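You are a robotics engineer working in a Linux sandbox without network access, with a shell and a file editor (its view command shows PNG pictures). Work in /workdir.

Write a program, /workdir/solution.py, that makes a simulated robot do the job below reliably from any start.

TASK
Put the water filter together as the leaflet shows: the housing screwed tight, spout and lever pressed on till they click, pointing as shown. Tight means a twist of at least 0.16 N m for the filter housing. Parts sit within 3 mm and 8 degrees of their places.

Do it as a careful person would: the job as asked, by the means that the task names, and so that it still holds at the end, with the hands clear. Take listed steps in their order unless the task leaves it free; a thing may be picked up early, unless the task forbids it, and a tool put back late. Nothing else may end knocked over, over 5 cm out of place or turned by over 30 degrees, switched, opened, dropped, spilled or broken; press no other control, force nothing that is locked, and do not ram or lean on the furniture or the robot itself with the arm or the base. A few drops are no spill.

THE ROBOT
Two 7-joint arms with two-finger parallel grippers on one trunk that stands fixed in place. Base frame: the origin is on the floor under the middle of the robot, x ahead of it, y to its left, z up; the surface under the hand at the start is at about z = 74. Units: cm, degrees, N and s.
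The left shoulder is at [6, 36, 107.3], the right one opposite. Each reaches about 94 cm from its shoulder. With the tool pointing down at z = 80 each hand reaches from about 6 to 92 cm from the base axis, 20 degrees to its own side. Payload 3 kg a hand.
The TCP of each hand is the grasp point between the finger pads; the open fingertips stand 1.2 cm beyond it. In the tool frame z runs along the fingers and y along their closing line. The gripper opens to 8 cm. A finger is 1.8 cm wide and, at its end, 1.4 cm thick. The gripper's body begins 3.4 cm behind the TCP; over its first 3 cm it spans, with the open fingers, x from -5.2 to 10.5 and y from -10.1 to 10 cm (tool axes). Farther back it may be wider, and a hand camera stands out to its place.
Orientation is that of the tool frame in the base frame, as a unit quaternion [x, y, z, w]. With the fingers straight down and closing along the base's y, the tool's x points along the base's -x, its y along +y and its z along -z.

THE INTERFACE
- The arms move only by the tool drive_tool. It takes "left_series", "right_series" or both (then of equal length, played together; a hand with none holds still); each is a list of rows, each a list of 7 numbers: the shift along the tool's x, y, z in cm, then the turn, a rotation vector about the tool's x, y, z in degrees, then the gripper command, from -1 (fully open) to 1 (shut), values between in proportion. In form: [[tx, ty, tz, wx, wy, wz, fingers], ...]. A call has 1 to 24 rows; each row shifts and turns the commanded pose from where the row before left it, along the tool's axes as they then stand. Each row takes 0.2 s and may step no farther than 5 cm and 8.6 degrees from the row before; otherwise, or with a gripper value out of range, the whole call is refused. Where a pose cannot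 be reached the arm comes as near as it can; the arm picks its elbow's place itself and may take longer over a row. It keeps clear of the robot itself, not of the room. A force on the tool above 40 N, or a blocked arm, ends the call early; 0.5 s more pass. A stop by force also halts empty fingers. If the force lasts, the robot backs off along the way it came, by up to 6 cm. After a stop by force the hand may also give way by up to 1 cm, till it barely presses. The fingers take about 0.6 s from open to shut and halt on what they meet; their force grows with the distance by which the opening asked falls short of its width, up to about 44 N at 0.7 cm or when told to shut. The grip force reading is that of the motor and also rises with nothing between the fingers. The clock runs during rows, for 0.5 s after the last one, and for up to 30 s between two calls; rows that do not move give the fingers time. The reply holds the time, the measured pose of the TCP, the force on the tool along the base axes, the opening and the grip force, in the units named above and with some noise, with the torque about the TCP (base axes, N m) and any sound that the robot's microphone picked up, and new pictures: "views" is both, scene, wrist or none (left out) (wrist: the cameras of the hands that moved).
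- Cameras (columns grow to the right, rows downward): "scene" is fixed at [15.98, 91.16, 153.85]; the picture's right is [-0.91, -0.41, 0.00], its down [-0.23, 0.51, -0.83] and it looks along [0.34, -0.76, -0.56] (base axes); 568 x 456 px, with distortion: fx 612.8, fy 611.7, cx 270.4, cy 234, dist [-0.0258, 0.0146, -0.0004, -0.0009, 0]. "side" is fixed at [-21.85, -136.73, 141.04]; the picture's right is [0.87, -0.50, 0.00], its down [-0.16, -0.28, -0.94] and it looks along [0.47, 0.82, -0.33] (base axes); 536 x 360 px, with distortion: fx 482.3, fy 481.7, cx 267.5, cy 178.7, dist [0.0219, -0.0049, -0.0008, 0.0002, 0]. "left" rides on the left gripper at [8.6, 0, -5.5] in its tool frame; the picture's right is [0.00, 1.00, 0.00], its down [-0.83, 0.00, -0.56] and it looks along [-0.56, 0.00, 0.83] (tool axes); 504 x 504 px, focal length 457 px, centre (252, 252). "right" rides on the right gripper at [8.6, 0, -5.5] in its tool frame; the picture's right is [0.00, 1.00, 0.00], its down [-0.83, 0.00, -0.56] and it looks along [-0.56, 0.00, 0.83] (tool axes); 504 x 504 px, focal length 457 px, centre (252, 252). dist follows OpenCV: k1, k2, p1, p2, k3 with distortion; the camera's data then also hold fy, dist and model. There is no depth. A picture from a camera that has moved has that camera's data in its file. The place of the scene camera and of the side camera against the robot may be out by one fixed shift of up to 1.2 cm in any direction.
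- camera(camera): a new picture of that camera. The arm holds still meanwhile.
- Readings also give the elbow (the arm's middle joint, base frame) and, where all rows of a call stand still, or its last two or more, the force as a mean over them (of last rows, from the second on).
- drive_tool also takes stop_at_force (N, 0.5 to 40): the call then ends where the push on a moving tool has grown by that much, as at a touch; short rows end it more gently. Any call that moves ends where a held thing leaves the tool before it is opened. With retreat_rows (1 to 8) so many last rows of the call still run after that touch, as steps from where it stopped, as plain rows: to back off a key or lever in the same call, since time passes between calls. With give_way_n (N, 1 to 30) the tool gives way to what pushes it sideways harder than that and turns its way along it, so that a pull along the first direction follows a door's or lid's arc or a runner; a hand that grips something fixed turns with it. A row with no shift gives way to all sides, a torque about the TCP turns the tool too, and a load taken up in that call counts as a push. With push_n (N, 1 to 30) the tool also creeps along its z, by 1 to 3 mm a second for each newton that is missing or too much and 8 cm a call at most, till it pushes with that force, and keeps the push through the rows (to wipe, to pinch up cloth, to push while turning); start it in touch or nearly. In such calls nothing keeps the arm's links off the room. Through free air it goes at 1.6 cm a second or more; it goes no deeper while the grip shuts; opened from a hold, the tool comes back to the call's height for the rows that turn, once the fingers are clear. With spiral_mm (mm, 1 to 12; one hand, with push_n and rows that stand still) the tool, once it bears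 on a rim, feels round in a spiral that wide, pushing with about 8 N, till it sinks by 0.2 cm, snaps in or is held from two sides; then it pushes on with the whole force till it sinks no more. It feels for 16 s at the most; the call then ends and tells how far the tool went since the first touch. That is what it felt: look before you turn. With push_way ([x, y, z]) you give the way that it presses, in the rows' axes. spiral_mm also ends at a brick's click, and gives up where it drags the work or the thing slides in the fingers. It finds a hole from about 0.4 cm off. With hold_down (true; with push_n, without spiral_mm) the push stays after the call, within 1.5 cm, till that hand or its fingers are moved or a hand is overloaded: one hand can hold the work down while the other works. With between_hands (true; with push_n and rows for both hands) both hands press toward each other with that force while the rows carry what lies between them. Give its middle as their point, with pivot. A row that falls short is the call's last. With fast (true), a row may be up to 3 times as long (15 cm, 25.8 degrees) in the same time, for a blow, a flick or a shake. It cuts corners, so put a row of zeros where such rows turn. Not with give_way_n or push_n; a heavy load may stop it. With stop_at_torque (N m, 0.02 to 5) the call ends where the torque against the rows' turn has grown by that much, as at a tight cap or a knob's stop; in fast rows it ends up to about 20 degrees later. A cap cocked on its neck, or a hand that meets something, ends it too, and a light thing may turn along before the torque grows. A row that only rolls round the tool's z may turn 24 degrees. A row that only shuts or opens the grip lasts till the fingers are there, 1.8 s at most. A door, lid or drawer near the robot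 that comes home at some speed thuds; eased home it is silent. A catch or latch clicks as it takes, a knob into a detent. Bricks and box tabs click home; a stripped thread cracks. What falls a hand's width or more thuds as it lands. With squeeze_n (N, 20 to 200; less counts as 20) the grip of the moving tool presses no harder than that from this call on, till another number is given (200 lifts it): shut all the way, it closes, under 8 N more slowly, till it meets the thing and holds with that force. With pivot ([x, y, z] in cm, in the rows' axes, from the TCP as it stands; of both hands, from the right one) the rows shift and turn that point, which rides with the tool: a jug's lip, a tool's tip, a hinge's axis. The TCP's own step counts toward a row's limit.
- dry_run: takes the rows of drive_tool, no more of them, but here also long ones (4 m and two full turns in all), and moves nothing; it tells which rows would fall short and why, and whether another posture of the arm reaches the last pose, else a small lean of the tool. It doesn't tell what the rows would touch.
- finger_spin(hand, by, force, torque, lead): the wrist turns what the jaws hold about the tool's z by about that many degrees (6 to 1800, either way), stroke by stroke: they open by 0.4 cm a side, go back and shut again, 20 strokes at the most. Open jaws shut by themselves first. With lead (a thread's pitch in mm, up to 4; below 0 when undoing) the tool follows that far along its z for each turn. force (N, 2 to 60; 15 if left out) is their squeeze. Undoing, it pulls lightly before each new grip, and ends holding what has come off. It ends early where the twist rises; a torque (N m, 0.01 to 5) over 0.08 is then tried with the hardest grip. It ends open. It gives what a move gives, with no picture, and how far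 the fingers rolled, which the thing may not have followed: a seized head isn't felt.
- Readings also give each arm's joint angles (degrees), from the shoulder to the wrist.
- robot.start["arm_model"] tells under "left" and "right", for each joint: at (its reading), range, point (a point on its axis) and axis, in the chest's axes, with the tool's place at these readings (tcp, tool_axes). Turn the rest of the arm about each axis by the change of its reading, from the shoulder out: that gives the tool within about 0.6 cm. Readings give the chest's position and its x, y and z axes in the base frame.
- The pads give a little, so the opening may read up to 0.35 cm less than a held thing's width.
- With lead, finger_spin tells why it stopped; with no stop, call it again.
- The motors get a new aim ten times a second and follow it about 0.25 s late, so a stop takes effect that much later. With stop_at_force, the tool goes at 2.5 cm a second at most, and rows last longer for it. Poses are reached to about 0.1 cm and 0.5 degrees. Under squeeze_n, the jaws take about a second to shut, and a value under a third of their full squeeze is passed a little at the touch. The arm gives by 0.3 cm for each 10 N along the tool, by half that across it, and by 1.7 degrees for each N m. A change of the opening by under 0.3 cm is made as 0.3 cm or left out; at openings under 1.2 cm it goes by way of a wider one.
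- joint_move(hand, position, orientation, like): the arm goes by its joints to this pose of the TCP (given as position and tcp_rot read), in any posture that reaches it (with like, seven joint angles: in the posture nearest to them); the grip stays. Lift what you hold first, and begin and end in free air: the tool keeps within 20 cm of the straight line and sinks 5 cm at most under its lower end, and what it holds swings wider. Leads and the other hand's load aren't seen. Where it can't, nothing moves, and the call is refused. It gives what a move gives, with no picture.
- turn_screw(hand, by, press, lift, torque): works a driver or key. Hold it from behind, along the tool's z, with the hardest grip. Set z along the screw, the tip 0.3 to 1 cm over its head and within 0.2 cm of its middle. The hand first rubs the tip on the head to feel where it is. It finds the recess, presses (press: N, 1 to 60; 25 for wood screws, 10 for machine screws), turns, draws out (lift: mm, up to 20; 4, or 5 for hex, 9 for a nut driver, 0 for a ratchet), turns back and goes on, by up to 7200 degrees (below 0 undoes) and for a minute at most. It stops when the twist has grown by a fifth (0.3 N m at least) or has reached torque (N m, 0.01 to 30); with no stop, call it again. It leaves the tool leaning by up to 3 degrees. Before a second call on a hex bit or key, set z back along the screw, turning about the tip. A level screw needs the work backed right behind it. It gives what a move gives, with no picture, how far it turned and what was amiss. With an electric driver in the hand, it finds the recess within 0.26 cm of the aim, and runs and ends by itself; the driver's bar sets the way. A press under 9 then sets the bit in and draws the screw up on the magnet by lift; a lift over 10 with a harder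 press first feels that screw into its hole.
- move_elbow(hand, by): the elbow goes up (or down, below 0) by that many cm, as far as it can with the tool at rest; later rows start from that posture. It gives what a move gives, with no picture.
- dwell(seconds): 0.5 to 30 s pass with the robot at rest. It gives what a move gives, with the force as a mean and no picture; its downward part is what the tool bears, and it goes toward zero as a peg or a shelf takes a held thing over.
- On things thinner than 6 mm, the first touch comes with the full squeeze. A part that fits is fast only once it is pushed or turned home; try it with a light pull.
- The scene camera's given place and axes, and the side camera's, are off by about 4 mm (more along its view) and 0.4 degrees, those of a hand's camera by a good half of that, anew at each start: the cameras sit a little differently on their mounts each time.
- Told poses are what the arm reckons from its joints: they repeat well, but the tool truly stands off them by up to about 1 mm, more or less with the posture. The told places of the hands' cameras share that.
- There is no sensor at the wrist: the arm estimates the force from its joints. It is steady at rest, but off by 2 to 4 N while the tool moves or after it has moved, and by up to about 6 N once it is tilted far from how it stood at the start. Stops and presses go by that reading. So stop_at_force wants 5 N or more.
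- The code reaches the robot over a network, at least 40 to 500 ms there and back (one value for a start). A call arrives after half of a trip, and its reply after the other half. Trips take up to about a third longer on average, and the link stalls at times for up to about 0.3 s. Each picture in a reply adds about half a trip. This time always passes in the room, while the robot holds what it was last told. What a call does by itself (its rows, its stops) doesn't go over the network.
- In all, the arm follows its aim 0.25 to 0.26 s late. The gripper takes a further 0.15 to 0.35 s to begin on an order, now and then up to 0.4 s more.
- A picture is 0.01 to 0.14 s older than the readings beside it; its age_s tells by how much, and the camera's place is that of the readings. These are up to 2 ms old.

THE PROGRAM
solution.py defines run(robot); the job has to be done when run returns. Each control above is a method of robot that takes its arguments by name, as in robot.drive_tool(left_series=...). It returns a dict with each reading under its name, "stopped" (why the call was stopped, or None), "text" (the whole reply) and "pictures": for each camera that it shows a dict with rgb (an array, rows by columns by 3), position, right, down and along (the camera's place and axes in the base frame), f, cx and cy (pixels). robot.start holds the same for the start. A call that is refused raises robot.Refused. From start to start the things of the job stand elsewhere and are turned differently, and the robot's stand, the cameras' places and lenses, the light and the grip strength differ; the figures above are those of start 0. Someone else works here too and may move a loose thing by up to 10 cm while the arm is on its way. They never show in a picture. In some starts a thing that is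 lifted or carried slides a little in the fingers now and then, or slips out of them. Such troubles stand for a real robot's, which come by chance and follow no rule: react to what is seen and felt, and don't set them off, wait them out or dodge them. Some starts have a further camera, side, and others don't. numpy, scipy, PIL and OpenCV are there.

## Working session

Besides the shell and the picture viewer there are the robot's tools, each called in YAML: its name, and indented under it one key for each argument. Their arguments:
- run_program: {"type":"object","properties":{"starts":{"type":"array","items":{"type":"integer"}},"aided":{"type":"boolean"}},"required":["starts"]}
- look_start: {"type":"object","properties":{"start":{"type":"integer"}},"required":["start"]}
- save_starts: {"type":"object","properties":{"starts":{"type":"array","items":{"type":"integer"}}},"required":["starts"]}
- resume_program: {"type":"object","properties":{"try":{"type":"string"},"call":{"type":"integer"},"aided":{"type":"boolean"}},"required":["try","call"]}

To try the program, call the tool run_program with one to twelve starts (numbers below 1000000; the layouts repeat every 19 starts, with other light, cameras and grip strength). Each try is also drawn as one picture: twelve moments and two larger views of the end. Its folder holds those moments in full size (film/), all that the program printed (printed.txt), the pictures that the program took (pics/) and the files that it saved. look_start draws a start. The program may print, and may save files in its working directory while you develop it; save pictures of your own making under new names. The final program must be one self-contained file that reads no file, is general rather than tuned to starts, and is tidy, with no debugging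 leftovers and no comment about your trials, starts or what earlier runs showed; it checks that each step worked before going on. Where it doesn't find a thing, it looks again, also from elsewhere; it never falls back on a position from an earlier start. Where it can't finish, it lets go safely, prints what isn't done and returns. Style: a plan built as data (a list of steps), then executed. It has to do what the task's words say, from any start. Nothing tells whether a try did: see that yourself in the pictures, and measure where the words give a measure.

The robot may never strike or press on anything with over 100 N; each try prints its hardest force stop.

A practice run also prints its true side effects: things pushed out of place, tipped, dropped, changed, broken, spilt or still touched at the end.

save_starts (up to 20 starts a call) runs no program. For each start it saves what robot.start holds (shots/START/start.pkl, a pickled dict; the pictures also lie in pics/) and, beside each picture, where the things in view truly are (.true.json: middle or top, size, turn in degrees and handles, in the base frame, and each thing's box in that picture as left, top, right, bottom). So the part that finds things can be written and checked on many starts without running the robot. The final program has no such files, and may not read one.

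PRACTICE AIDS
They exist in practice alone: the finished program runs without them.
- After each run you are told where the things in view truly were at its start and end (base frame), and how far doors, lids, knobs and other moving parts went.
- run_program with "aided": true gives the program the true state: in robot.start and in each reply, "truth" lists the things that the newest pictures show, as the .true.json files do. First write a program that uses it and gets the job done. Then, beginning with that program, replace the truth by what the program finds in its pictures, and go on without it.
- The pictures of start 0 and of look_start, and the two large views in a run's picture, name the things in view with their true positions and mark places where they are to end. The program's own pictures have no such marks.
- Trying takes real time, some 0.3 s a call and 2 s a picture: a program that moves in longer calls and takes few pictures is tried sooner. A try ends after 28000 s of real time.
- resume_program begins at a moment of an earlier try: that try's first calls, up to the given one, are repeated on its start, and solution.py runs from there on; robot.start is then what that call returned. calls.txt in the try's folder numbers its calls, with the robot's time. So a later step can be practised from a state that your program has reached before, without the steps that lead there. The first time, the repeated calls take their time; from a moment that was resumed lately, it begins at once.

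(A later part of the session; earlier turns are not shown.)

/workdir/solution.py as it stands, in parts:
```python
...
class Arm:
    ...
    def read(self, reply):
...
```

```bash
cd /workdir/dev; cat src/i_job.py
```

```text
# ---------------------------------------------------------------- the plan

class Put(NamedTuple):
    """Putting one part in its place."""
    part: str
    seat: np.ndarray        # the part's pose in the frame of the base
    grips: list
    equals: list            # turns after which the part is the same
    looks: tuple            # heights over the seat at which part and seat are compared; nothing touches above the last
    lower_to: float = 0.0   # height over the seat to which it is lowered
    short_by: float = 0.3   # how far above that it may come to a stop
    pushes: tuple = (6, 12)  # N with which it is lowered straight, before it feels round for the way in
    clicks: bool = False    # whether it is then pressed home, or let go
    centre_on: str = None   # a seated part whose top guides this one
    squeeze: float = 9.0    # how far the jaws are asked to shut beyond the part's width
    topples: tuple = ()     # turns in which a part that has fallen over is let go, to topple into a better pose
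    sidesteps: tuple = ()   # shifts of the hand for more pictures of a part that shows badly in one
    hops: tuple = ()        # shifts at which a part that tips when it is slid over a rim is lowered anew instead

    @property
    def let_go_at(self):
        return 0.0 if self.clicks else self.lower_to

    def in_a_crowd(self):
        """The same step with the jaws opened less, and more turns of the hand to choose from."""
        yaws = (0, -5, 5) if KINDS[self.part].round else (0,)
        return self._replace(grips=[grip._replace(slack=0.9) for grip in self.grips],
                             equals=[equal @ turn(Z, yaw) for equal in self.equals for yaw in yaws])

    def __str__(self):
        return f"press the {self.part} on till it clicks" if self.clicks else f"put the {self.part} on"


class Tighten(NamedTuple):
    """Screwing a part down by its knob, pressing on it so that the base does not turn along."""
    part: str
    seat: np.ndarray        # the part's pose in the frame of the base, before the first turn
    knob: Grip
    pitch: float            # cm a turn
    travel: float           # cm from where the thread takes to where the part bears
    push: float             # N
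    twist: float            # N m

    @property
    def degrees(self):
        return 360 * self.travel / self.pitch

    def __str__(self):
        return f"screw the {self.part} tight"


SPINS = [turn(Z, spin) for spin in range(0, 360, 15)]


def either_way_up(height):
    return SPINS + [shift(z=height) @ UPSIDE_DOWN @ spin for spin in SPINS]


def spare_grips(shape, height, width, tilts, **more):
    """Grips for standing a part up or getting it out of a crowd."""
    return grips(shape, height, width, tilts=tilts, for_seating=False, **more)


def across_spout(heights, tilts, cost):
    """Grips with the fingertips on the tube of a spout that lies on its side."""
    return [grip._replace(back_out=2.5) for height in heights
            for grip in spare_grips(SPOUT, height, 0.9, tilts, spins=(90, 270), depth=0.85, cost=cost + height / 5)]


def along_lever(height, tilts, inward=0.0):
    """Grips from the tip of the lever's arm to the back of its hub, for turning it over."""
    return [grip for side in (1, -1)
            for grip in spare_grips(LEVER, height, 4.5, tilts, spins=(0, 180), depth=0.5, cost=1.0,
                                    axis=turn(Z, side * DROOP) @ shift(-side * inward, -1.0))]


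ASIDE = (-30, -15, 15, 30)
ON_THREAD = POST @ shift(z=3.4)

PLAN = [
    Put("seal", POST @ shift(z=2.6),
        grips(SEAL, 1.05, 2.6)
        + spare_grips(SEAL, 0.9, 2.6, (-47, 60, 90), depth=0.5)
        + spare_grips(SEAL, 1.2, 2.6, ASIDE),
        either_way_up(1.2), looks=(5.3, 3.7), lower_to=1.45, short_by=1.4, pushes=(6,), squeeze=0.35,
        topples=(turn(Y, 20),)),
    Put("cartridge", POST @ shift(z=3.8),
        grips(CARTRIDGE, 4.2, 3.4)
        + spare_grips(CARTRIDGE, 5.9, 3.4, (-45, -50))
        + spare_grips(CARTRIDGE, 5.9, 3.4, (0, -70, -90) + ASIDE, cost=1.0),
        either_way_up(7.3), looks=(4.2, 2.5)),
    Put("sleeve", POST @ shift(z=2.6),
        grips(SLEEVE, 5.4, 5.0)
        + spare_grips(SLEEVE, 6.8, 5.0, (-45, -55))
        + spare_grips(SLEEVE, 7.2, 5.0, (0, -70, -90) + ASIDE, cost=1.0),
        either_way_up(8.4), looks=(10.8, 9.0), centre_on="cartridge"),
    Put("stopper", POST @ shift(z=10.1),
        grips(STOPPER, 2.4, 1.8)
        + spare_grips(STOPPER, 2.7, 1.8, ASIDE, cost=1.0)
        + spare_grips(STOPPER, 1.17, 4.8, (-95, 108, -140, 150), depth=0.5, cost=1.0),
        SPINS, looks=(3.6, 1.6), centre_on="cartridge", topples=(turn(Y, 62), turn(Y, 135))),
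    Put("housing", ON_THREAD,
        grips(HOUSING, 12.2, 3.8)
        + spare_grips(HOUSING, 12.35, 3.8, (-45, -55, -65, -78, -90), depth=0.5)
        + spare_grips(HOUSING, 12.35, 3.8, (45, 55, 65), depth=0.5, cost=0.7)
        + spare_grips(HOUSING, 9.0, 7.0, (-55, -70), depth=0.8, cost=2.0)
        + spare_grips(HOUSING, 6.0, 7.0, (-90, 90), depth=0.8, cost=2.0),
        SPINS, looks=(11.2, 1.1)),
    Tighten("housing", ON_THREAD, first(grips(HOUSING, 12.4, 3.8)), pitch=0.3, travel=0.75, push=16, twist=0.3),
    Put("spout", IN_SOCKET,
        grips(SPOUT, 8.4, 0.9, tilts=(0, -6, 6, -12, 12))
        + grips(SPOUT, 8.4, 0.9, spins=(-15, 15, 165, 195), tilts=(0, -12, 12), cost=2.0)
        + across_spout((4.3, 5.6, 7.0), (-90, 62, 70, 78, 90), cost=0.0)
        + across_spout((4.3, 5.6), (-120, -103, -76, -62, -55, 103, 120), cost=1.5),
        [UPRIGHT], looks=(4.0, 2.1), lower_to=0.25, short_by=0.6, clicks=True, sidesteps=(-3.0, 3.0),
        hops=(0.13, -0.13, 0.26, -0.26, 0.39, -0.39)),
    Put("lever", STEM @ shift(z=3.15),
        grips(LEVER, 1.35, 2.5, spins=range(0, 360, 6), tilts=(-35, -30, -25, 0, 15, 20, 25, 30))
        + along_lever(1.25, (-47, 60))
        + along_lever(1.2, (-90, 90), inward=0.42)
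        + along_lever(0.55, (-137, 150, 180), inward=0.35),
        [UPRIGHT], looks=(3.8, 1.6), lower_to=0.3, short_by=0.25, clicks=True,
        topples=tuple(turn(X, DROOP * (abs(tip) > 90)) @ turn(Y, tip) for tip in (20, -20, 106, -106))),
]

STATIONS = [[(34, 33, 20), (34, 6, 20), (52, 16, 14)],
            [(30, 18, 8), (44, 42, 10), (50, 4, 4), (54, 28, 8)]]
LIFT = 2.2
FOUND, STILL_THERE, SITS = 1.1, 0.85, 0.7
MOST_ROUNDS, MOST_TROUBLES, MOST_STROKES = 36, 10, 30


def station(x, y, pitch, height=50.0):
    """The tool pose that holds the camera over a point of the table, pitched forward."""
    return shift(x, y, TABLE + height) @ turn(Y, -pitch) @ DOWN @ turn(Z, 90) @ inverse(CAMERA)


# ---------------------------------------------------------------- carrying it out

class Job:
    def __init__(self, robot):
        self.arms = {side: Arm(robot, side) for side in ("left", "right")}
        self.things, self.seated, self.unsure = {}, [], set(KINDS)
        self.top, self.leaflets, self.clutter = np.zeros(GROUND.shape[:2], bool), [], np.zeros((0, 3))
        self.sought, self.misses, self.shunned = set(), {}, []
        self.leg, self.turned, self.faults = None, 0.0, []

    # -- knowing where things are

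    def others(self, *names):
        return [thing for name, thing in self.things.items() if name not in names]

    def room(self, *without, **margins):
        return Room(self.others(*without) + self.leaflets, self.clutter, self.shunned, **margins)

    def note(self, name, thing):
        """Record where a thing is. What is seated rides with the base."""
        if name == "base" and self.seated:
            motion = thing.pose @ inverse(self.things["base"].pose)
            self.things.update({part: self.things[part].moved(motion) for part in self.seated})
        self.things[name] = thing
        self.unsure.discard(name)

    def note_miss(self, name):
        """Doubt that a thing is where it seemed to be. The second time, that place is ruled out."""
        self.unsure.add(name)
        here = around(self.things[name].middle, 3)
        self.misses[name] = self.misses.get(name, 0) + here
        if self.misses[name][here].max(initial=0) >= 2:
            del self.things[name]

    def views_from(self, arm, poses):
        """Pictures from those of the tool poses that the arm can get to."""
        views = []
        for pose in filter(arm.reaches, poses):
            with contextlib.suppress(Blocked):
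                self.swing(self.use(arm), pose)
                views.append(arm.look())
                views[-1].in_front += [arm.held] if arm.load else []
        return views

    def survey(self, places):
        """Look over the whole table with both hands."""
        views = [view for side, sign in (("left", 1), ("right", -1))
                 for view in self.views_from(self.arms[side], [station(x, sign * y, pitch) for x, y, pitch in places])]
        if not views:
            raise Trouble("no hand gets over the table")
        search = Search(views, [])
        self.top |= search.table_top()
        self.leaflets = self.leaflets or search.leaflets(self.top)
        search.account_for(*self.leaflets)
        self.recognise(search, self.top)
        self.clutter = search.clutter(self.top)

    def recognise(self, search, area):
        """Check the things that the views should show, and search the area for those that are missing."""
        loose, area = [name for name in KINDS if name not in self.seated], area & search.near_wood()
        for name in loose:
            thing = self.things.get(name)
            if thing is not None and search.shows(thing):
                score, seen = Search(search.views, self.others(name)).judge(thing)
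                self.unsure.add(name)
                if score > FOUND:
                    self.note(name, seen)
        search.account_for(*self.others(*self.unsure))
        for name in [name for name in loose if name in self.unsure]:
            score, thing = 0.0, None
            if name == "spout" and "stand" not in self.unsure:
                in_stand = Thing(SPOUT, self.things["stand"].pose @ IN_STAND)
                self.things.setdefault(name, in_stand)
                score, thing = search.judge(in_stand)
            if score < STILL_THERE:
                score, thing = search.find(KINDS[name], area & (self.misses.get(name, 0) < 2))
                if score < FOUND:
                    continue
            self.note(name, thing)
            search.account_for(thing)

    def look_near(self, name):
        """Look from above round the place where the thing was last."""
        x, y, _ = self.things[name].middle
        arm = self.arms["left" if y > 0 else "right"]
        views = self.views_from(arm, [station(np.clip(x - 14, 30, 54), y + side, 16, 44) for side in (-7, 7)])
        if views:
            self.recognise(Search(views, self.leaflets), self.top & around((x, y, TABLE), 25))

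    def look_for(self, name):
        """Look where the thing was last, then over the whole table, then from other places."""
        self.sought.add(name)
        if name in self.things:
            self.look_near(name)
        for places in STATIONS:
            if name in self.unsure:
                self.survey(places)
        if name in self.unsure:
            self.misses.pop(name, None)
            raise Trouble(f"the {name} is not to be seen")

    # -- getting about

    @property
    def holder(self):
        return next((arm for arm in self.arms.values() if arm.load), None)

    def use(self, arm):
        """Get the other arm out of this one's way."""
        for other in self.arms.values():
            if other is not arm and distance(other.aim, other.park) > 3:
                self.swing(other, other.park)
        return arm

    def swing(self, arm, goal):
        """Go to the goal by the joints, high above everything."""
        if not self.top.any() and arm.aim[2, 3] < CRUISE + 9:
            arm.line(at_level(arm.aim, CRUISE + 10))
        up, down, joints = way_by_joints(arm, goal, self.room())
        arm.follow(up)
        arm.jump(down[0], joints)
        arm.follow(down[1:])

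    def carry_to(self, arm, place):
        """Bring what the arm holds to the place, low over the table if it can be."""
        goal = place @ inverse(arm.load.pose)
        path = way_by_rows(self.use(arm), goal, self.room(headroom=arm.slide_room))
        if path is None:
            self.swing(arm, goal)
        else:
            arm.follow(path)

    def stops(self, step, here):
        """Poses in which a part can be let go on its way: the most upright first, then those near and clear."""
        kind, leaning = KINDS[step.part], lean(here.pose)
        tips = [tip for tip in kind.tips if tip is UPRIGHT
                or (abs(lean(tip) - leaning) < 30 if kind.round else tip[2, :3] @ here.pose[2, :3] > 0.5)]
        tips = sorted(tips + [tip for tip in step.topples if lean(tip) < leaning - 20], key=lean)
        in_socket = range(-120, 141, 20) if step.part == "spout" else ()
        stops = [self.things["base"].pose @ IN_SOCKET @ turn(Z, yaw) for yaw in in_socket]
        inland = cv2.distanceTransform(self.top.astype(np.uint8), cv2.DIST_L2, 3) * CELL > 8
        spots = GROUND[::8, ::8][inland[::8, ::8]]
        hemmed_in = np.maximum(14 - level_gaps(spots, self.clutter), 0)
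        spots = spots[np.argsort(np.linalg.norm(spots - here.middle, axis=1) + 2 * hemmed_in)]
        free = level_gaps(spots, np.vstack([self.room(step.part).points, self.clutter]))
        for tip in tips:
            rest = resting(kind.shape, tip)[0]
            roomy = spots[free > np.abs(carry(rest, kind.shape.hull)[:, :2]).max() + 3.5]
            yaws = [0] if kind.round and tip is UPRIGHT else range(0, 360, 60)
            stops += [frame(spot) @ turn(Z, yaw) @ rest for spot in roomy[:48 // len(yaws)] for yaw in yaws]
        return stops

    # -- taking a part

    def close_views(self, step, arm):
        """Pictures from where the empty hand is, and from those of the part's sidesteps that it has room for."""
        views, middle = [arm.look()], arm.aim
        for pose in [middle @ shift(y=side) for side in step.sidesteps]:
            if is_clear([pose], arm.bodies, self.room(), 1.0).all() and arm.chain.follow([pose], arm.joints)[1] > 2:
                arm.line(pose, stride=2.0)
                views.append(arm.look())
        if len(views) > 1:
            arm.line(middle, stride=2.0)
        return views

    def see_closely(self, name, views, pose):
        """The part in close views, or None. One that had to be searched for may lie otherwise than it seemed."""
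        kind, search, sought = KINDS[name], Search(views, self.others(name)), name in self.sought
        score, thing = search.judge(Thing(kind.shape, pose), np.array([0.3, 0.3, 0.02, 0.2, 0.2, 3.0]))
        if name == "lever":
            score, thing = search.judge_turn(thing, range(0, 360, 8))
        if not kind.round:
            score, thing = search.judge_turn(thing)
        if sought:
            score, thing = max([(score, thing), search.find(kind, around(thing.middle, 4))], key=first)
< truncated lines 315-402 >
...urn of a round one."""
        if KINDS[step.part].round:
            place = place @ turn(Z, -heading(inverse(arm.held.pose) @ place))
        return place @ inverse(arm.load.pose)

    def release(self, step, arm, place):
        """Let go of the part, which then rests at the place, and leave it: backward if it overhangs a finger."""
        self.note(step.part, Thing(KINDS[step.part].shape, place))
        arm.let_go()
        if arm.grip.back_out:
            arm.line(arm.aim @ shift(z=-arm.grip.back_out), stride=1.0)
        arm.line(raised(arm.aim, LOOK_FROM), stride=1.5)

    def set_down(self, step, leg):
        """Rest the part at a stop and let go of it."""
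        arm = leg.arm
        if step.part == "spout" and lean(leg.end) < 10:
            self.insert(step._replace(seat=inverse(self.things["base"].pose) @ leg.end), leg)
        else:
            self.carry_to(arm, raised(leg.end, 2.0))
            self.see_load(arm, arm.look())
            tool = self.tool_for(step, arm, leg.end)
            arm.line(raised(tool, 1.2))
            arm.feel_to(raised(tool, -0.3), 5, 0.12)
        self.release(step, arm, leg.end)
        if step.topples:
            self.unsure.add(step.part)

    def compare(self, step, arm, doubt):
        """See the held part and its seat in one picture. Gives the part's pose in the frame of the seat."""
        view = arm.look()
        self.see_load(arm, view)
        self.see_base([view], doubt, arm.held)
        return inverse(self.seat_of(step)) @ arm.held.pose

    def line_up(self, step, arm):
        """Compare part and seat in pictures from lower and lower, till the part is right above it."""
        self.compare(step, arm, 0.35)
        for height in step.looks[-1:] * 3:
            tool = raised(self.tool_for(step, arm, self.seat_of(step)), height)
            arm.line(at_level(tool, max(tool[2, 3], arm.aim[2, 3] - 0.5)))
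            if arm.aim[2, 3] > tool[2, 3] + 0.05 and arm.feel_to(tool, 6, 0.25) > 0.3:
                raise Trouble(f"the {step.part} met something above its seat")
            miss = self.compare(step, arm, 0.12)
            if np.linalg.norm(miss[:2, 3]) < 0.1 and lean(arm.held.pose) < 1.0:
                return

    def lower(self, step, arm, hop):
        """Lower the part, `hop` farther from the camera than its seat seems to be. True if it goes down."""
        seat = self.seat_of(step)
        away = unit((seat - arm.aim @ CAMERA)[:3, 3] * (1, 1, 0))
        tool = frame(hop * away) @ self.tool_for(step, arm, seat)
        arm.line(raised(tool, step.looks[-1] - 0.1))
        goal = raised(tool, step.lower_to)
        if all(arm.feel_to(goal, force, 0.15) > min(step.short_by, 0.3) for force in step.pushes) and not step.hops:
            arm.feel_for_hole()
        return arm.pose[2, 3] <= goal[2, 3] + step.short_by

    def insert(self, step, leg):
        """Carry the part over its seat, line it up and lower it, feeling for the way in if it meets a rim."""
        arm = leg.arm
        self.carry_to(arm, raised(leg.end, step.looks[0] - step.let_go_at + arm.slide_room))
        for hop in (0.0,) + step.hops:
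            self.line_up(step, arm)
            if self.lower(step, arm, hop):
                return
            arm.line(raised(arm.aim, 1.0))
        raise Trouble(f"the {step.part} does not go down to its seat")

    def point_right(self, step, arm):
        """Let go of the part, which stands loose on its seat, to see which way it points; then turn it as need be."""
        self.release(step, arm, raised(self.seat_of(step), step.lower_to))
        if not self.see_on_base(step.part, self.close_views(step, arm), 0.35):
            self.unsure.add(step.part)
            raise Trouble(f"the {step.part} does not stand on its seat")
        seat = raised(self.seat_of(step), step.lower_to)
        off = heading(inverse(seat) @ self.things[step.part].pose)
        tool = seat @ turn(Z, off) @ arm.grip.tool
        arm.line(raised(tool, 2.5))
        if arm.feel_to(tool, 8, 0.25) > 0.3:
            raise Trouble(f"the hand met something on its way to the {step.part}")
        arm.close_on(step.part)
        if abs(off) > 1.5:
            arm.follow(between(arm.aim, seat @ arm.grip.tool, swing=2.0))

    def click(self, arm):
        """Press the part till it is heard to snap in."""
        for force in (26, 34):
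            if not arm.clicked:
                arm.play([raised(arm.aim, -0.08 * k) for k in range(1, 25)], stop_at_force=force)
                arm.ease_off()

    def press_home(self, step, arm):
        """Point the part and press it in, with a new grip if it does not click."""
        for _ in range(3):
            if not arm.clicked:
                self.point_right(step, arm)
                self.click(arm)
        if not arm.clicked:
            raise Trouble(f"the {step.part} does not click")

    def seat(self, step, leg):
        """Put the part on its seat, let go and look whether it sits there."""
        arm, name = leg.arm, step.part
        arm.clicked = False
        self.insert(step, leg)
        if step.clicks:
            self.press_home(step, arm)
        self.release(step, arm, self.seat_of(step))
        self.seated.append(name)
        seen = self.see_on_base(name, self.close_views(step, arm), 0.35)
        off = abs(heading(inverse(self.seat_of(step)) @ self.things[name].pose))
        if step.clicks and seen and off > 8:
            self.faults.append(f"the {name} points {off:.0f} degrees off")
        if not step.clicks and not seen:
            self.rule_out_elsewhere(name)

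    def see_on_base(self, name, views, doubt):
        """Find the base, and the part on it, in close views. False if the part does not show clearly."""
        on_base = inverse(self.things["base"].pose) @ self.things[name].pose
        self.see_base(views, doubt)
        search, thing = Search(views, []), Thing(KINDS[name].shape, self.things["base"].pose @ on_base)
        score, thing = search.judge(thing, np.array([0.08, 0.08, 0.15, 0.5, 0.5, 3.0]))
        if not KINDS[name].round:
            score, thing = search.judge_turn(thing)
        if score > SITS:
            self.note(name, thing)
        return score > SITS

    def rule_out_elsewhere(self, name):
        """A part that went on by feel but does not show clearly counts as seated if it lies nowhere around."""
        on_base = inverse(self.things["base"].pose) @ self.things[name].pose
        self.seated.remove(name)
        self.unsure.add(name)
        self.look_near(name)
        seat = self.things["base"].pose @ on_base
        if name not in self.unsure and distance(self.things[name].pose, seat) > 3:
            raise Trouble(f"the {name} has come off its seat")
        self.note(name, Thing(KINDS[name].shape, seat))
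        self.seated.append(name)

    def next_leg(self, step):
        """Plan with room to spare if there is any, else with less."""
        here = self.holder.held if self.holder else self.things[step.part]
        seat, stops = raised(self.seat_of(step), step.let_go_at), self.stops(step, here)
        for way, leeway in ((step, 0.0), (step.in_a_crowd(), 0.1), (step.in_a_crowd(), 0.7)):
            leg = plan_leg(list(self.arms.values()), way, here.pose, seat, stops, self.room(step.part, leeway=leeway))
            if leg:
                return leg
        if not self.holder:
            self.note_miss(step.part)
        self.survey(STATIONS[0])
        raise Trouble(f"no hand can bring the {step.part} to its seat")

    def shun(self, leg, place):
        self.shunned.append((leg.arm, place @ leg.grip.tool))

    def put(self, step):
        """Do what the part needs next: look for it, take it, or put it down. True once it is seated.

        A move that fails stays shunned, and so does a grip that was meant for the seat but had to be given up.
        """
        missing = self.unsure & {"base", step.part}
        if missing:
            self.look_for(min(missing))
        elif step.part not in self.seated:
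            last, self.leg = self.leg, self.next_leg(step)
            if self.holder and last.to_seat and not self.leg.to_seat:
                self.shun(last, last.start)
            self.shun(self.leg, self.leg.end if self.holder else self.leg.start)
            (self.take if not self.holder else self.seat if self.leg.to_seat else self.set_down)(step, self.leg)
            self.shunned.pop()
        return step.part in self.seated

    # -- screwing

    def screwed(self, step):
        """The pose of the part as far as it is screwed down."""
        return raised(self.things["base"].pose @ step.seat, -min(step.pitch * self.turned / 360, step.travel))

    def knob_of(self, step, arm):
        """The tool pose on the knob, with the wrist as it stands."""
        tool = self.screwed(step) @ step.knob.tool
        return tool @ turn(Z, heading(inverse(tool) @ arm.aim))

    def go_to_knob(self, step):
        """Bring the hand that is best placed over the knob, unless one is there already. Gives its arm."""
        arm = min(self.arms.values(), key=lambda arm: distance(arm.aim, self.screwed(step)))
        if distance(arm.aim, raised(self.knob_of(step, arm), LOOK_FROM)) > 3:
            reach = Reach(list(self.arms.values()), self.screwed(step), SPINS, [step.knob], self.room(step.part))
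            leg = best_leg(reach, reach, [step.knob])
            if not leg:
                raise Trouble(f"no hand can reach the knob of the {step.part}")
            arm = self.use(leg.arm)
            self.swing(arm, raised(leg.start @ step.knob.tool, LOOK_FROM))
            self.see_base([arm.look()], 0.35)
        arm.grip = step.knob
        arm.let_go()
        return arm

    def grip_anew(self, step, arm):
        """Turn the open hand back, clear of the part, as far as is needed and the wrist goes; then grip the knob."""
        arm.line(raised(self.knob_of(step, arm), 0.5))
        needed = max(step.degrees - self.turned, 0) + 80 - arm.roll_room(1)
        arm.roll(-max(min(needed, arm.roll_room(-1) - 12), 0), 22)
        arm.line(self.knob_of(step, arm))
        arm.close_on(step.part)

    def stroke(self, step, arm, firm):
        """Turn the knob while pressing on it: fast while it runs free, then slowly. True if the twist stopped it."""
        to_go, before, room = step.degrees - self.turned, arm.pose, arm.roll_room(1)
        degrees, rate = (20, 2) if firm else (min(to_go - 50, 200), 10) if to_go > 60 else (max(to_go, 0) + 20, 4)
        stopped = arm.roll(min(degrees, room - 8), rate, wait=4, push_n=step.push, stop_at_torque=step.twist)
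        by_wrist = room - arm.roll_room(1)
        self.turned += by_wrist - wrap(by_wrist + spin_between(before, arm.pose))
        return "torque" in str(stopped)

    def tighten(self, step):
        """Turn the part till it is down and two strokes in a row meet the twist.

        Strokes near the end start from a new grip, as a hand that also pulls sideways would turn the base along.
        """
        if "base" in self.unsure:
            self.look_for("base")
        arm, firm = self.go_to_knob(step), 0
        self.grip_anew(step, arm)
        for _ in range(MOST_STROKES):
            firm = firm + 1 if self.stroke(step, arm, firm) else 0
            if firm == 2 or self.turned > step.degrees + 400:
                break
            if arm.roll_room(1) < 30 or (not firm and self.turned >= step.degrees - 60):
                arm.play([raised(arm.aim, 0.05 * step.push * (not firm))])
                arm.let_go()
                arm.aim = arm.pose
                self.grip_anew(step, arm)
        if firm < 2:
            raise Trouble(f"the {step.part} does not get tight")
        if self.turned < step.degrees - 100:
            back = min(90, arm.roll_room(-1) - 8)
            arm.roll(-back, 6, wait=4, push_n=step.push)
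            self.turned -= back
            raise Trouble(f"the {step.part} binds before it is down")
        self.release(step, arm, raised(self.things["base"].pose @ step.seat, -step.travel))
        self.see_on_base(step.part, [arm.look()], 0.5)
        return True

    # -- going through the plan

    def back_off(self):
        """Take the hands up and away from whatever they touch."""
        for arm in self.arms.values():
            if arm.aim[2, 3] < CRUISE:
                if arm.grip and not arm.load:
                    arm.let_go()
                arm.line(raised(arm.aim, 4), stride=1.5)

    def note_drop(self, step):
        arm = self.holder
        self.things[step.part], arm.load = Thing(KINDS[step.part].shape, arm.held.pose), None
        self.unsure.add(step.part)

    def do(self, step):
        """Work at the step till it is done. After a trouble, back off and go on from what is seen then."""
        work, troubles, shaken = self.put if isinstance(step, Put) else self.tighten, [], False
        for _ in range(MOST_ROUNDS):
            try:
                if shaken:
                    shaken = False
                    self.back_off()
                if work(step):
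                    return
            except Trouble as trouble:
                if isinstance(trouble, Dropped):
                    self.note_drop(step)
                print(f"Setback while trying to {step}: {trouble}")
                troubles, shaken = troubles + [trouble], True
                if len(troubles) == MOST_TROUBLES:
                    break
        raise Trouble(troubles[-1] if troubles else "it makes no headway")

    def put_away(self, step):
        """Rest what a hand still holds on the table, or else on whatever is under it."""
        arm = self.holder
        here = [arm.grip._replace(tool=inverse(arm.load.pose))]
        for stop in self.stops(step, arm.held):
            leg = best_leg(Hold(arm), Reach([arm], stop, step.equals, here, self.room()), here)
            if leg:
                return self.set_down(step, leg)
        arm.feel_to(raised(arm.aim, TABLE - lowest(arm.aim, arm.bodies)[0]), 6)
        return self.release(step, arm, arm.held.pose)

    def wind_up(self, step):
        """Leave the hands empty and clear of the work, as far as that can be done."""
        chores = [self.back_off, lambda: self.holder and self.put_away(step)]
        for chore in chores + [functools.partial(self.use, arm) for arm in self.arms.values()]:
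            try:
                chore()
            except Dropped:
                self.note_drop(step)
            except Trouble as trouble:
                self.faults.append(str(trouble))


def run(robot):
    job = Job(robot)
    for number, step in enumerate(PLAN):
        try:
            job.do(step)
        except Trouble as trouble:
            job.faults += [f"{step}: {trouble}"] + [str(later) for later in PLAN[number + 1:]]
            break
    job.wind_up(step)
    for fault in job.faults:
        print("Not done:", fault)
```

```bash
cd /workdir/dev; sed -n 310,405p src/i_job.py; cat src/g_arm.py
```

```text
            score, thing = search.judge_turn(thing, range(0, 360, 8))
        if not kind.round:
            score, thing = search.judge_turn(thing)
        if sought:
            score, thing = max([(score, thing), search.find(kind, around(thing.middle, 4))], key=first)
        if score < STILL_THERE - 0.15 * sought:
            return None
        return right_way_up(thing, views[0]) if sought and name == "lever" else thing

    def take(self, step, leg):
        """Go to the part and look at it from close by. If it lies as planned for, grip it and lift it a little."""
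        arm, name, grip = self.use(leg.arm), step.part, leg.grip
        self.unsure.add(name)
        self.swing(arm, raised(leg.start @ grip.tool, LOOK_FROM))
        arm.grip = grip
        arm.let_go()
        thing = self.see_closely(name, self.close_views(step, arm), leg.start)
        if thing is None:
            self.note_miss(name)
            raise Trouble(f"the {name} is not where it was")
        thing = Thing(thing.shape, min(thing.pose @ step.equals, key=functools.partial(angle, leg.start)))
        self.note(name, thing)
        if angle(thing.pose, leg.start) > 15 or distance(thing.pose, leg.start) > 2:
            return
        self.unsure.add(name)
        tool = thing.pose @ grip.tool
        tool = raised(tool, max(TABLE + 0.12 - lowest(tool, hand(arm.width))[0], 0))
        arm.line(raised(tool, LOOK_FROM - 2.5))
        if arm.feel_to(tool, 8, 0.25) > (0.3 if grip.for_seating else 0.55):
            raise Trouble(f"the hand met something on its way to the {name}")
        arm.close_on(name, step.squeeze)
        self.unsure.remove(name)
        del self.things[name]
        load = Thing(rubber_seal(arm.width + 0.04) if name == "seal" else thing.shape, inverse(arm.aim) @ thing.pose)
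        arm.load = load.moved(shift(y=-carry(load.pose, carry(grip.tool, PAD_MIDDLE * Z))[1]))
        if name == "spout" and lean(thing.pose) < 10:
            self.draw_out(step, arm)
        else:
            arm.line(raised(arm.aim, LIFT), stride=0.75)
            self.see_load(arm, arm.look())

    def draw_out(self, step, arm):
        """Set the spout upright in its hole, so that it does not jam, and see that the stand stays behind."""
        peg = carry(arm.held.pose, 0.7 * Z)
        upright = frame(peg - 0.7 * Z) @ turn(Z, heading(arm.held.pose)) @ inverse(arm.load.pose)
        arm.follow(between(arm.aim, upright, swing=1.0) + between(upright, raised(upright, LIFT), stride=0.4))
        view = arm.look()
        self.see_load(arm, view)
        if "stand" not in self.unsure and distance(self.things["stand"].pose, upright) < 4:
            search = Search([view], self.others("stand") + [arm.held])
            stays, comes = [search.judge(self.things["stand"].moved(shift(z=z))) for z in (0, LIFT)]
            if comes[0] > stays[0]:
                arm.feel_to(upright, 6)
                self.release(step, arm, arm.held.pose)
                raise Trouble("the stand came up with the spout")
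            self.note("stand", stays[1])

    def see_load(self, arm, view):
        """Find how the part sits in the fingers now: as before, or slid or swung. A tube only slides lengthwise."""
        hinge, search = arm.aim @ shift(z=PAD_MIDDLE), Search([view], self.others())
        score, kept = search.judge(arm.held, np.array([0.06, 0.02, 0.01, 0.5, 0.7, 1.5]), hinge)
        up, loose, margin = Z, np.array([0.25, 0.03, 0.3, 0.6, 5.0, 2.0]), 0.08
        if arm.load.shape is SPOUT:
            hinge = frame(hinge[:3, 3], arm.held.pose[:3, :3])
            up, loose, margin = hinge[:3, 2], np.array([0.08, 0.05, 0.3, 0.8, 1.0, 2.0]), 0.14
        guesses = [arm.held.moved(frame(-drop * up)) for drop in (0, 0.8, 1.6, 2.4, 3.2)]
        better, slid = max([search.judge(guess, loose, hinge) for guess in guesses], key=first)
        pinched = Thing(Fingers(arm.width), arm.aim).gap(slid.skin).min() < 0.2
        if pinched and better > max(score + (margin if distance(slid.pose, kept.pose) > 0.25 else 0.18), STILL_THERE):
            score, kept = better, slid
        arm.load = kept.moved(inverse(arm.aim))
        return score

    # -- putting it down

    def seat_of(self, step):
        seat = self.things["base"].pose @ step.seat
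        if step.centre_on:
            guide = self.things[step.centre_on]
            seat[:2, 3] = carry(guide.pose, guide.shape.hull[:, 2].max() * Z)[:2]
        return seat

    def see_base(self, views, doubt, *in_front):
        """Find the base in close views."""
        thing, support = fit(self.things["base"], views, self.others("base") + list(in_front),
                             np.array([doubt, doubt, 0, 0, 0, 5 * doubt]))
        if support < 0.3:
            self.unsure.add("base")
            raise Trouble("the base is not where it was")
        self.note("base", thing)

    def tool_for(self, step, arm, place):
        """The tool pose that puts the held part at the place, with no needless turn of a round one."""
        if KINDS[step.part].round:
            place = place @ turn(Z, -heading(inverse(arm.held.pose) @ place))
        return place @ inverse(arm.load.pose)


# ---------------------------------------------------------------- one arm


class Trouble(Exception):
    """Something did not go as it should. The step may be tried again."""


class Blocked(Trouble):
    """An arm did not get where it should."""


class Dropped(Trouble):
    """What the hand held has left it."""


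class Arm:
    """One arm with its gripper and camera.

    `aim` is where the tool is taken to be, `load` what it holds (in the tool frame) and `grip` how it took that.
    """

    def __init__(self, robot, side):
        start = robot.start
        chest = frame(start["chest position"], np.array(start["chest axes"]).T)
        self.robot, self.side, self.chain = robot, side, Chain(start["arm_model"][side], chest)
        self.park = shift(38, 52 if side == "left" else -52, TABLE + 34) @ DOWN
        self.mount, self.mount_support = CAMERA, 0.7
        self.opening, self.load, self.grip, self.clicked = 8.0, None, None, False
        self.read(start)
        self.aim = self.pose

    def read(self, reply):
        def reading(name):
            return np.array(reply[f"{self.side}_{name}"], float)

        self.pose = frame(reading("position"), Rotation.from_quat(reading("tcp_rot")).as_matrix())
        self.joints, self.width = reading("joint angles"), float(reading("width"))
        self.clicked |= any(sound in str(reply.get("heard")) for sound in ("snap", "click"))
        stopped = reply.get("stopped")
        if self.load and (self.width < self.opening + 0.05 or "left the tool" in str(stopped)):
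            self.aim = self.pose
            raise Dropped(f"a part slipped out of the {self.side} hand")
        return stopped

    def order(self, control, **arguments):
        """Make a call that moves the arm. Gives the reason if it was refused or stopped early."""
        try:
            return self.read(control(**arguments))
        except self.robot.Refused as refusal:
            return str(refusal)

    @property
    def held(self):
        return self.load.moved(self.aim)

    @property
    def bodies(self):
        return hand(self.width) + [self.load] * bool(self.load)

    @property
    def slide_room(self):
        """How far the load may slide down between the fingers and still be held."""
        return float(np.clip(self.held.hull[:, 2].max() - self.aim[2, 3], 0, 2.5))

    def play(self, path, **options):
        """Go through the poses. Gives the reason if the robot stopped early."""
        for begin in range(0, len(path), 24):
            rows = []
            for pose in path[begin:begin + 24]:
                step = (inverse(self.aim) @ pose)[:3, 3]
                rows.append(np.r_[step, rotation_between(self.aim, pose), 1 - self.opening / 4].tolist())
                self.aim = pose
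            stopped = self.order(self.robot.drive_tool, **{f"{self.side}_series": rows}, **options)
            if stopped or "push_n" in options:
                self.aim = self.pose
            if stopped:
                return stopped
        return None

    def follow(self, path):
        """Go through the poses in free air."""
        stopped = self.play(path)
        if stopped or distance(self.pose, self.aim) > 1.5 or angle(self.pose, self.aim) > 4:
            self.aim = self.pose
            raise Blocked(f"the {self.side} arm fell short: {stopped or 'out of reach'}")

    def line(self, goal, stride=4.0):
        self.follow(between(self.aim, goal, stride=stride))

    def feel_to(self, goal, force, last_stride=0.2):
        """Go straight to the goal, slowly at the end, and stop at a touch. Gives the centimetres still to go."""
        path = between(self.aim, goal, stride=last_stride, swing=2.0)
        quick = max(len(path) - int(1.2 / last_stride), 0)
        self.play(path[:quick][::-2][::-1] + path[quick:], stop_at_force=force)
        if distance(self.aim, self.pose) > 0.25:
            self.ease_off()
        return distance(self.pose, goal)

    def feel_for_hole(self):
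        """From a touch on a rim, circle with a light push downward till the load sinks in."""
        self.play([self.aim] * 3, push_n=8, spiral_mm=3, push_way=(-self.aim[2, :3]).tolist())

    def roll(self, degrees, stride, wait=0, **options):
        """Turn about the tool's z, after some rows at rest."""
        turns = [self.aim @ turn(Z, part) for part in spread(0, degrees, stride)[1:]]
        return self.play([self.aim] * wait + turns, **options)

    def roll_room(self, way):
        """Degrees that the wrist can still roll about the tool's z, forward (1) or back (-1)."""
        rising = way * self.chain.axes[6] @ self.chain.tool[:3, 2] > 0
        return self.chain.high[6] - self.joints[6] if rising else self.joints[6] - self.chain.low[6]

    def ease_off(self):
        """Take back the part of a push that is still bent into the arm."""
        self.play([at_level(self.aim, max(self.aim[2, 3], self.pose[2, 3]))])

    def jaws(self, opening):
        self.opening = float(np.clip(opening, 0, 8))
        self.play([self.aim])

    def close_on(self, name, squeeze=9.0):
        """Shut the jaws by `squeeze` beyond the width of the grip, and check that they meet the part."""
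        self.jaws(self.grip.width - squeeze)
        if not max(self.grip.width - 0.45, self.opening + 0.06) < self.width < self.grip.width + 0.25:
            raise Trouble(f"the fingers closed to {self.width:.1f} cm, not on the {name}")

    def let_go(self):
        self.load = None
        self.jaws(self.grip.opening)

    def reaches(self, goal):
        return self.chain.postures([goal])[1][0] > 4

    def jump(self, goal, joints):
        """Go by the joints, into the given posture."""
        stopped = self.order(self.robot.joint_move, hand=self.side, position=goal[:3, 3].tolist(), like=joints.tolist(),
                             orientation=Rotation.from_matrix(goal[:3, :3]).as_quat().tolist())
        self.aim = self.pose
        if stopped:
            raise Blocked(f"the {self.side} arm fell short: {stopped}")

    def look(self):
        """Take a picture. The finger pads in it tell how the camera really sits on its mount."""
        picture = self.robot.camera(camera=self.side)["pictures"][self.side]
        axes = Rotation.from_matrix(np.array([picture[name] for name in ("right", "down", "along")]).T)
        self.aim = frame(picture["position"], axes.as_matrix()) @ inverse(CAMERA)
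        fingers = Thing(Fingers(self.width), np.eye(4))
        if not self.load and self.mount_support < 0.86:
            doubt = np.array([0.17, 0.17, 0.3, 0.03, 0.03, 0.15])
            seen, support = fit(fingers, [View(picture, CAMERA, [])], [], doubt, CAMERA, solid=False)
            if support > self.mount_support:
                self.mount, self.mount_support = inverse(seen.pose) @ CAMERA, support
        return View(picture, self.aim @ self.mount, [fingers.moved(self.aim)])
```

```bash
cd /workdir/dev; cat src/a_geometry.py | head -60; python - <<'E'
import ast,re,collections
src=open('/workdir/solution.py').read()
t=ast.parse(src)
words=collections.Counter(re.findall(r'[A-Za-z_][A-Za-z_0-9]*',src))
names=set()
for n in ast.walk(t):
    if isinstance(n,(ast.FunctionDef,ast.ClassDef)):
        names.add(n.name)
        if isinstance(n,ast.FunctionDef):
            used={m.id for m in ast.walk(n) if isinstance(m,ast.Name) and isinstance(m.ctx,ast.Load)}
            for a in n.args.args+n.args.kwonlyargs:
                if a.arg not in used and a.arg!='self': print('unused arg',n.name,a.arg)
            for m in ast.walk(n):
                if isinstance(m,ast.Name) and isinstance(m.ctx,ast.Store) and m.id not in used and m.id!='_': print('unused local',n.name,m.id)
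    elif isinstance(n,ast.Name) and isinstance(n.ctx,ast.Store): names.add(n.id)
    elif isinstance(n,ast.Attribute) and isinstance(n.ctx,ast.Store): names.add(n.attr)
    elif isinstance(n,(ast.Import,ast.ImportFrom)):
        for a in n.names: names.add((a.asname or a.name).split('.')[0])
print('once:',[n for n in names if words[n]<2])
print(re.findall(r'.*\b(?:open\(|pickle|truth|trial|start \d|debug|TODO|np\.save|imwrite).*',src))
E
grep -n "#" /workdir/solution.py | grep -v -- "# --" | head -80
```

```text
"""Put the water filter together as its leaflet shows.

PLAN lists the steps, and Job carries them out. Things are found by laying their shapes on the pictures of the hand
cameras: over the whole table first, then from close by before each grip and each insertion, and again afterwards.
Poses are 4 x 4 matrices in the robot's base frame. Units: cm, degrees, N and N m.
"""
import contextlib
import functools
import itertools
from typing import NamedTuple

import cv2
import numpy as np
from scipy.spatial.transform import Rotation

X, Y, Z = np.eye(3)


def first(items):
    return items[0]


def unit(v):
    v = np.asarray(v, float)
    return v / np.maximum(np.linalg.norm(v, axis=-1, keepdims=True), 1e-12)


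def frame(position=(0, 0, 0), rotation=np.eye(3)):
    pose = np.eye(4)
    pose[:3, :3], pose[:3, 3] = rotation, position
    return pose


def shift(x=0.0, y=0.0, z=0.0):
    return frame((x, y, z))


def turn(axis, degrees):
    return frame(rotation=Rotation.from_rotvec(np.radians(degrees) * np.asarray(axis, float)).as_matrix())


def inverse(pose):
    return frame(-pose[:3, :3].T @ pose[:3, 3], pose[:3, :3].T)


def carry(pose, points):
    """The points of a frame, in the frame that it stands in."""
    return np.asarray(points, float) @ pose[:3, :3].T + pose[:3, 3]


def raised(pose, height):
    return shift(z=height) @ pose


def at_level(pose, z):
    return raised(pose, z - pose[2, 3])


def rotation_between(start, end):
    """Rotation vector in degrees, in the axes of start."""
unused arg edges eye
once: []
[]
1260:    seat: np.ndarray        # the part's pose in the frame of the base
1262:    equals: list            # turns after which the part is the same
1263:    looks: tuple            # heights over the seat at which part and seat are compared; nothing touches above the last
1264:    lower_to: float = 0.0   # height over the seat to which it is lowered
1265:    short_by: float = 0.3   # how far above that it may come to a stop
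1266:    pushes: tuple = (6, 12)  # N with which it is lowered straight, before it feels round for the way in
1267:    clicks: bool = False    # whether it is then pressed home, or let go
1268:    centre_on: str = None   # a seated part whose top guides this one
1269:    squeeze: float = 9.0    # how far the jaws are asked to shut beyond the part's width
1270:    topples: tuple = ()     # turns in which a part that has fallen over is let go, to topple into a better pose
1271:    sidesteps: tuple = ()   # shifts of the hand for more pictures of a part that shows badly in one
1272:    hops: tuple = ()        # shifts at which a part that tips when it is slid over a rim is lowered anew instead
1291:    seat: np.ndarray        # the part's pose in the frame of the base, before the first turn
1293:    pitch: float            # cm a turn
1294:    travel: float           # cm from where the thread takes to where the part bears
1295:    push: float             # N
1296:    twist: float            # N m
```

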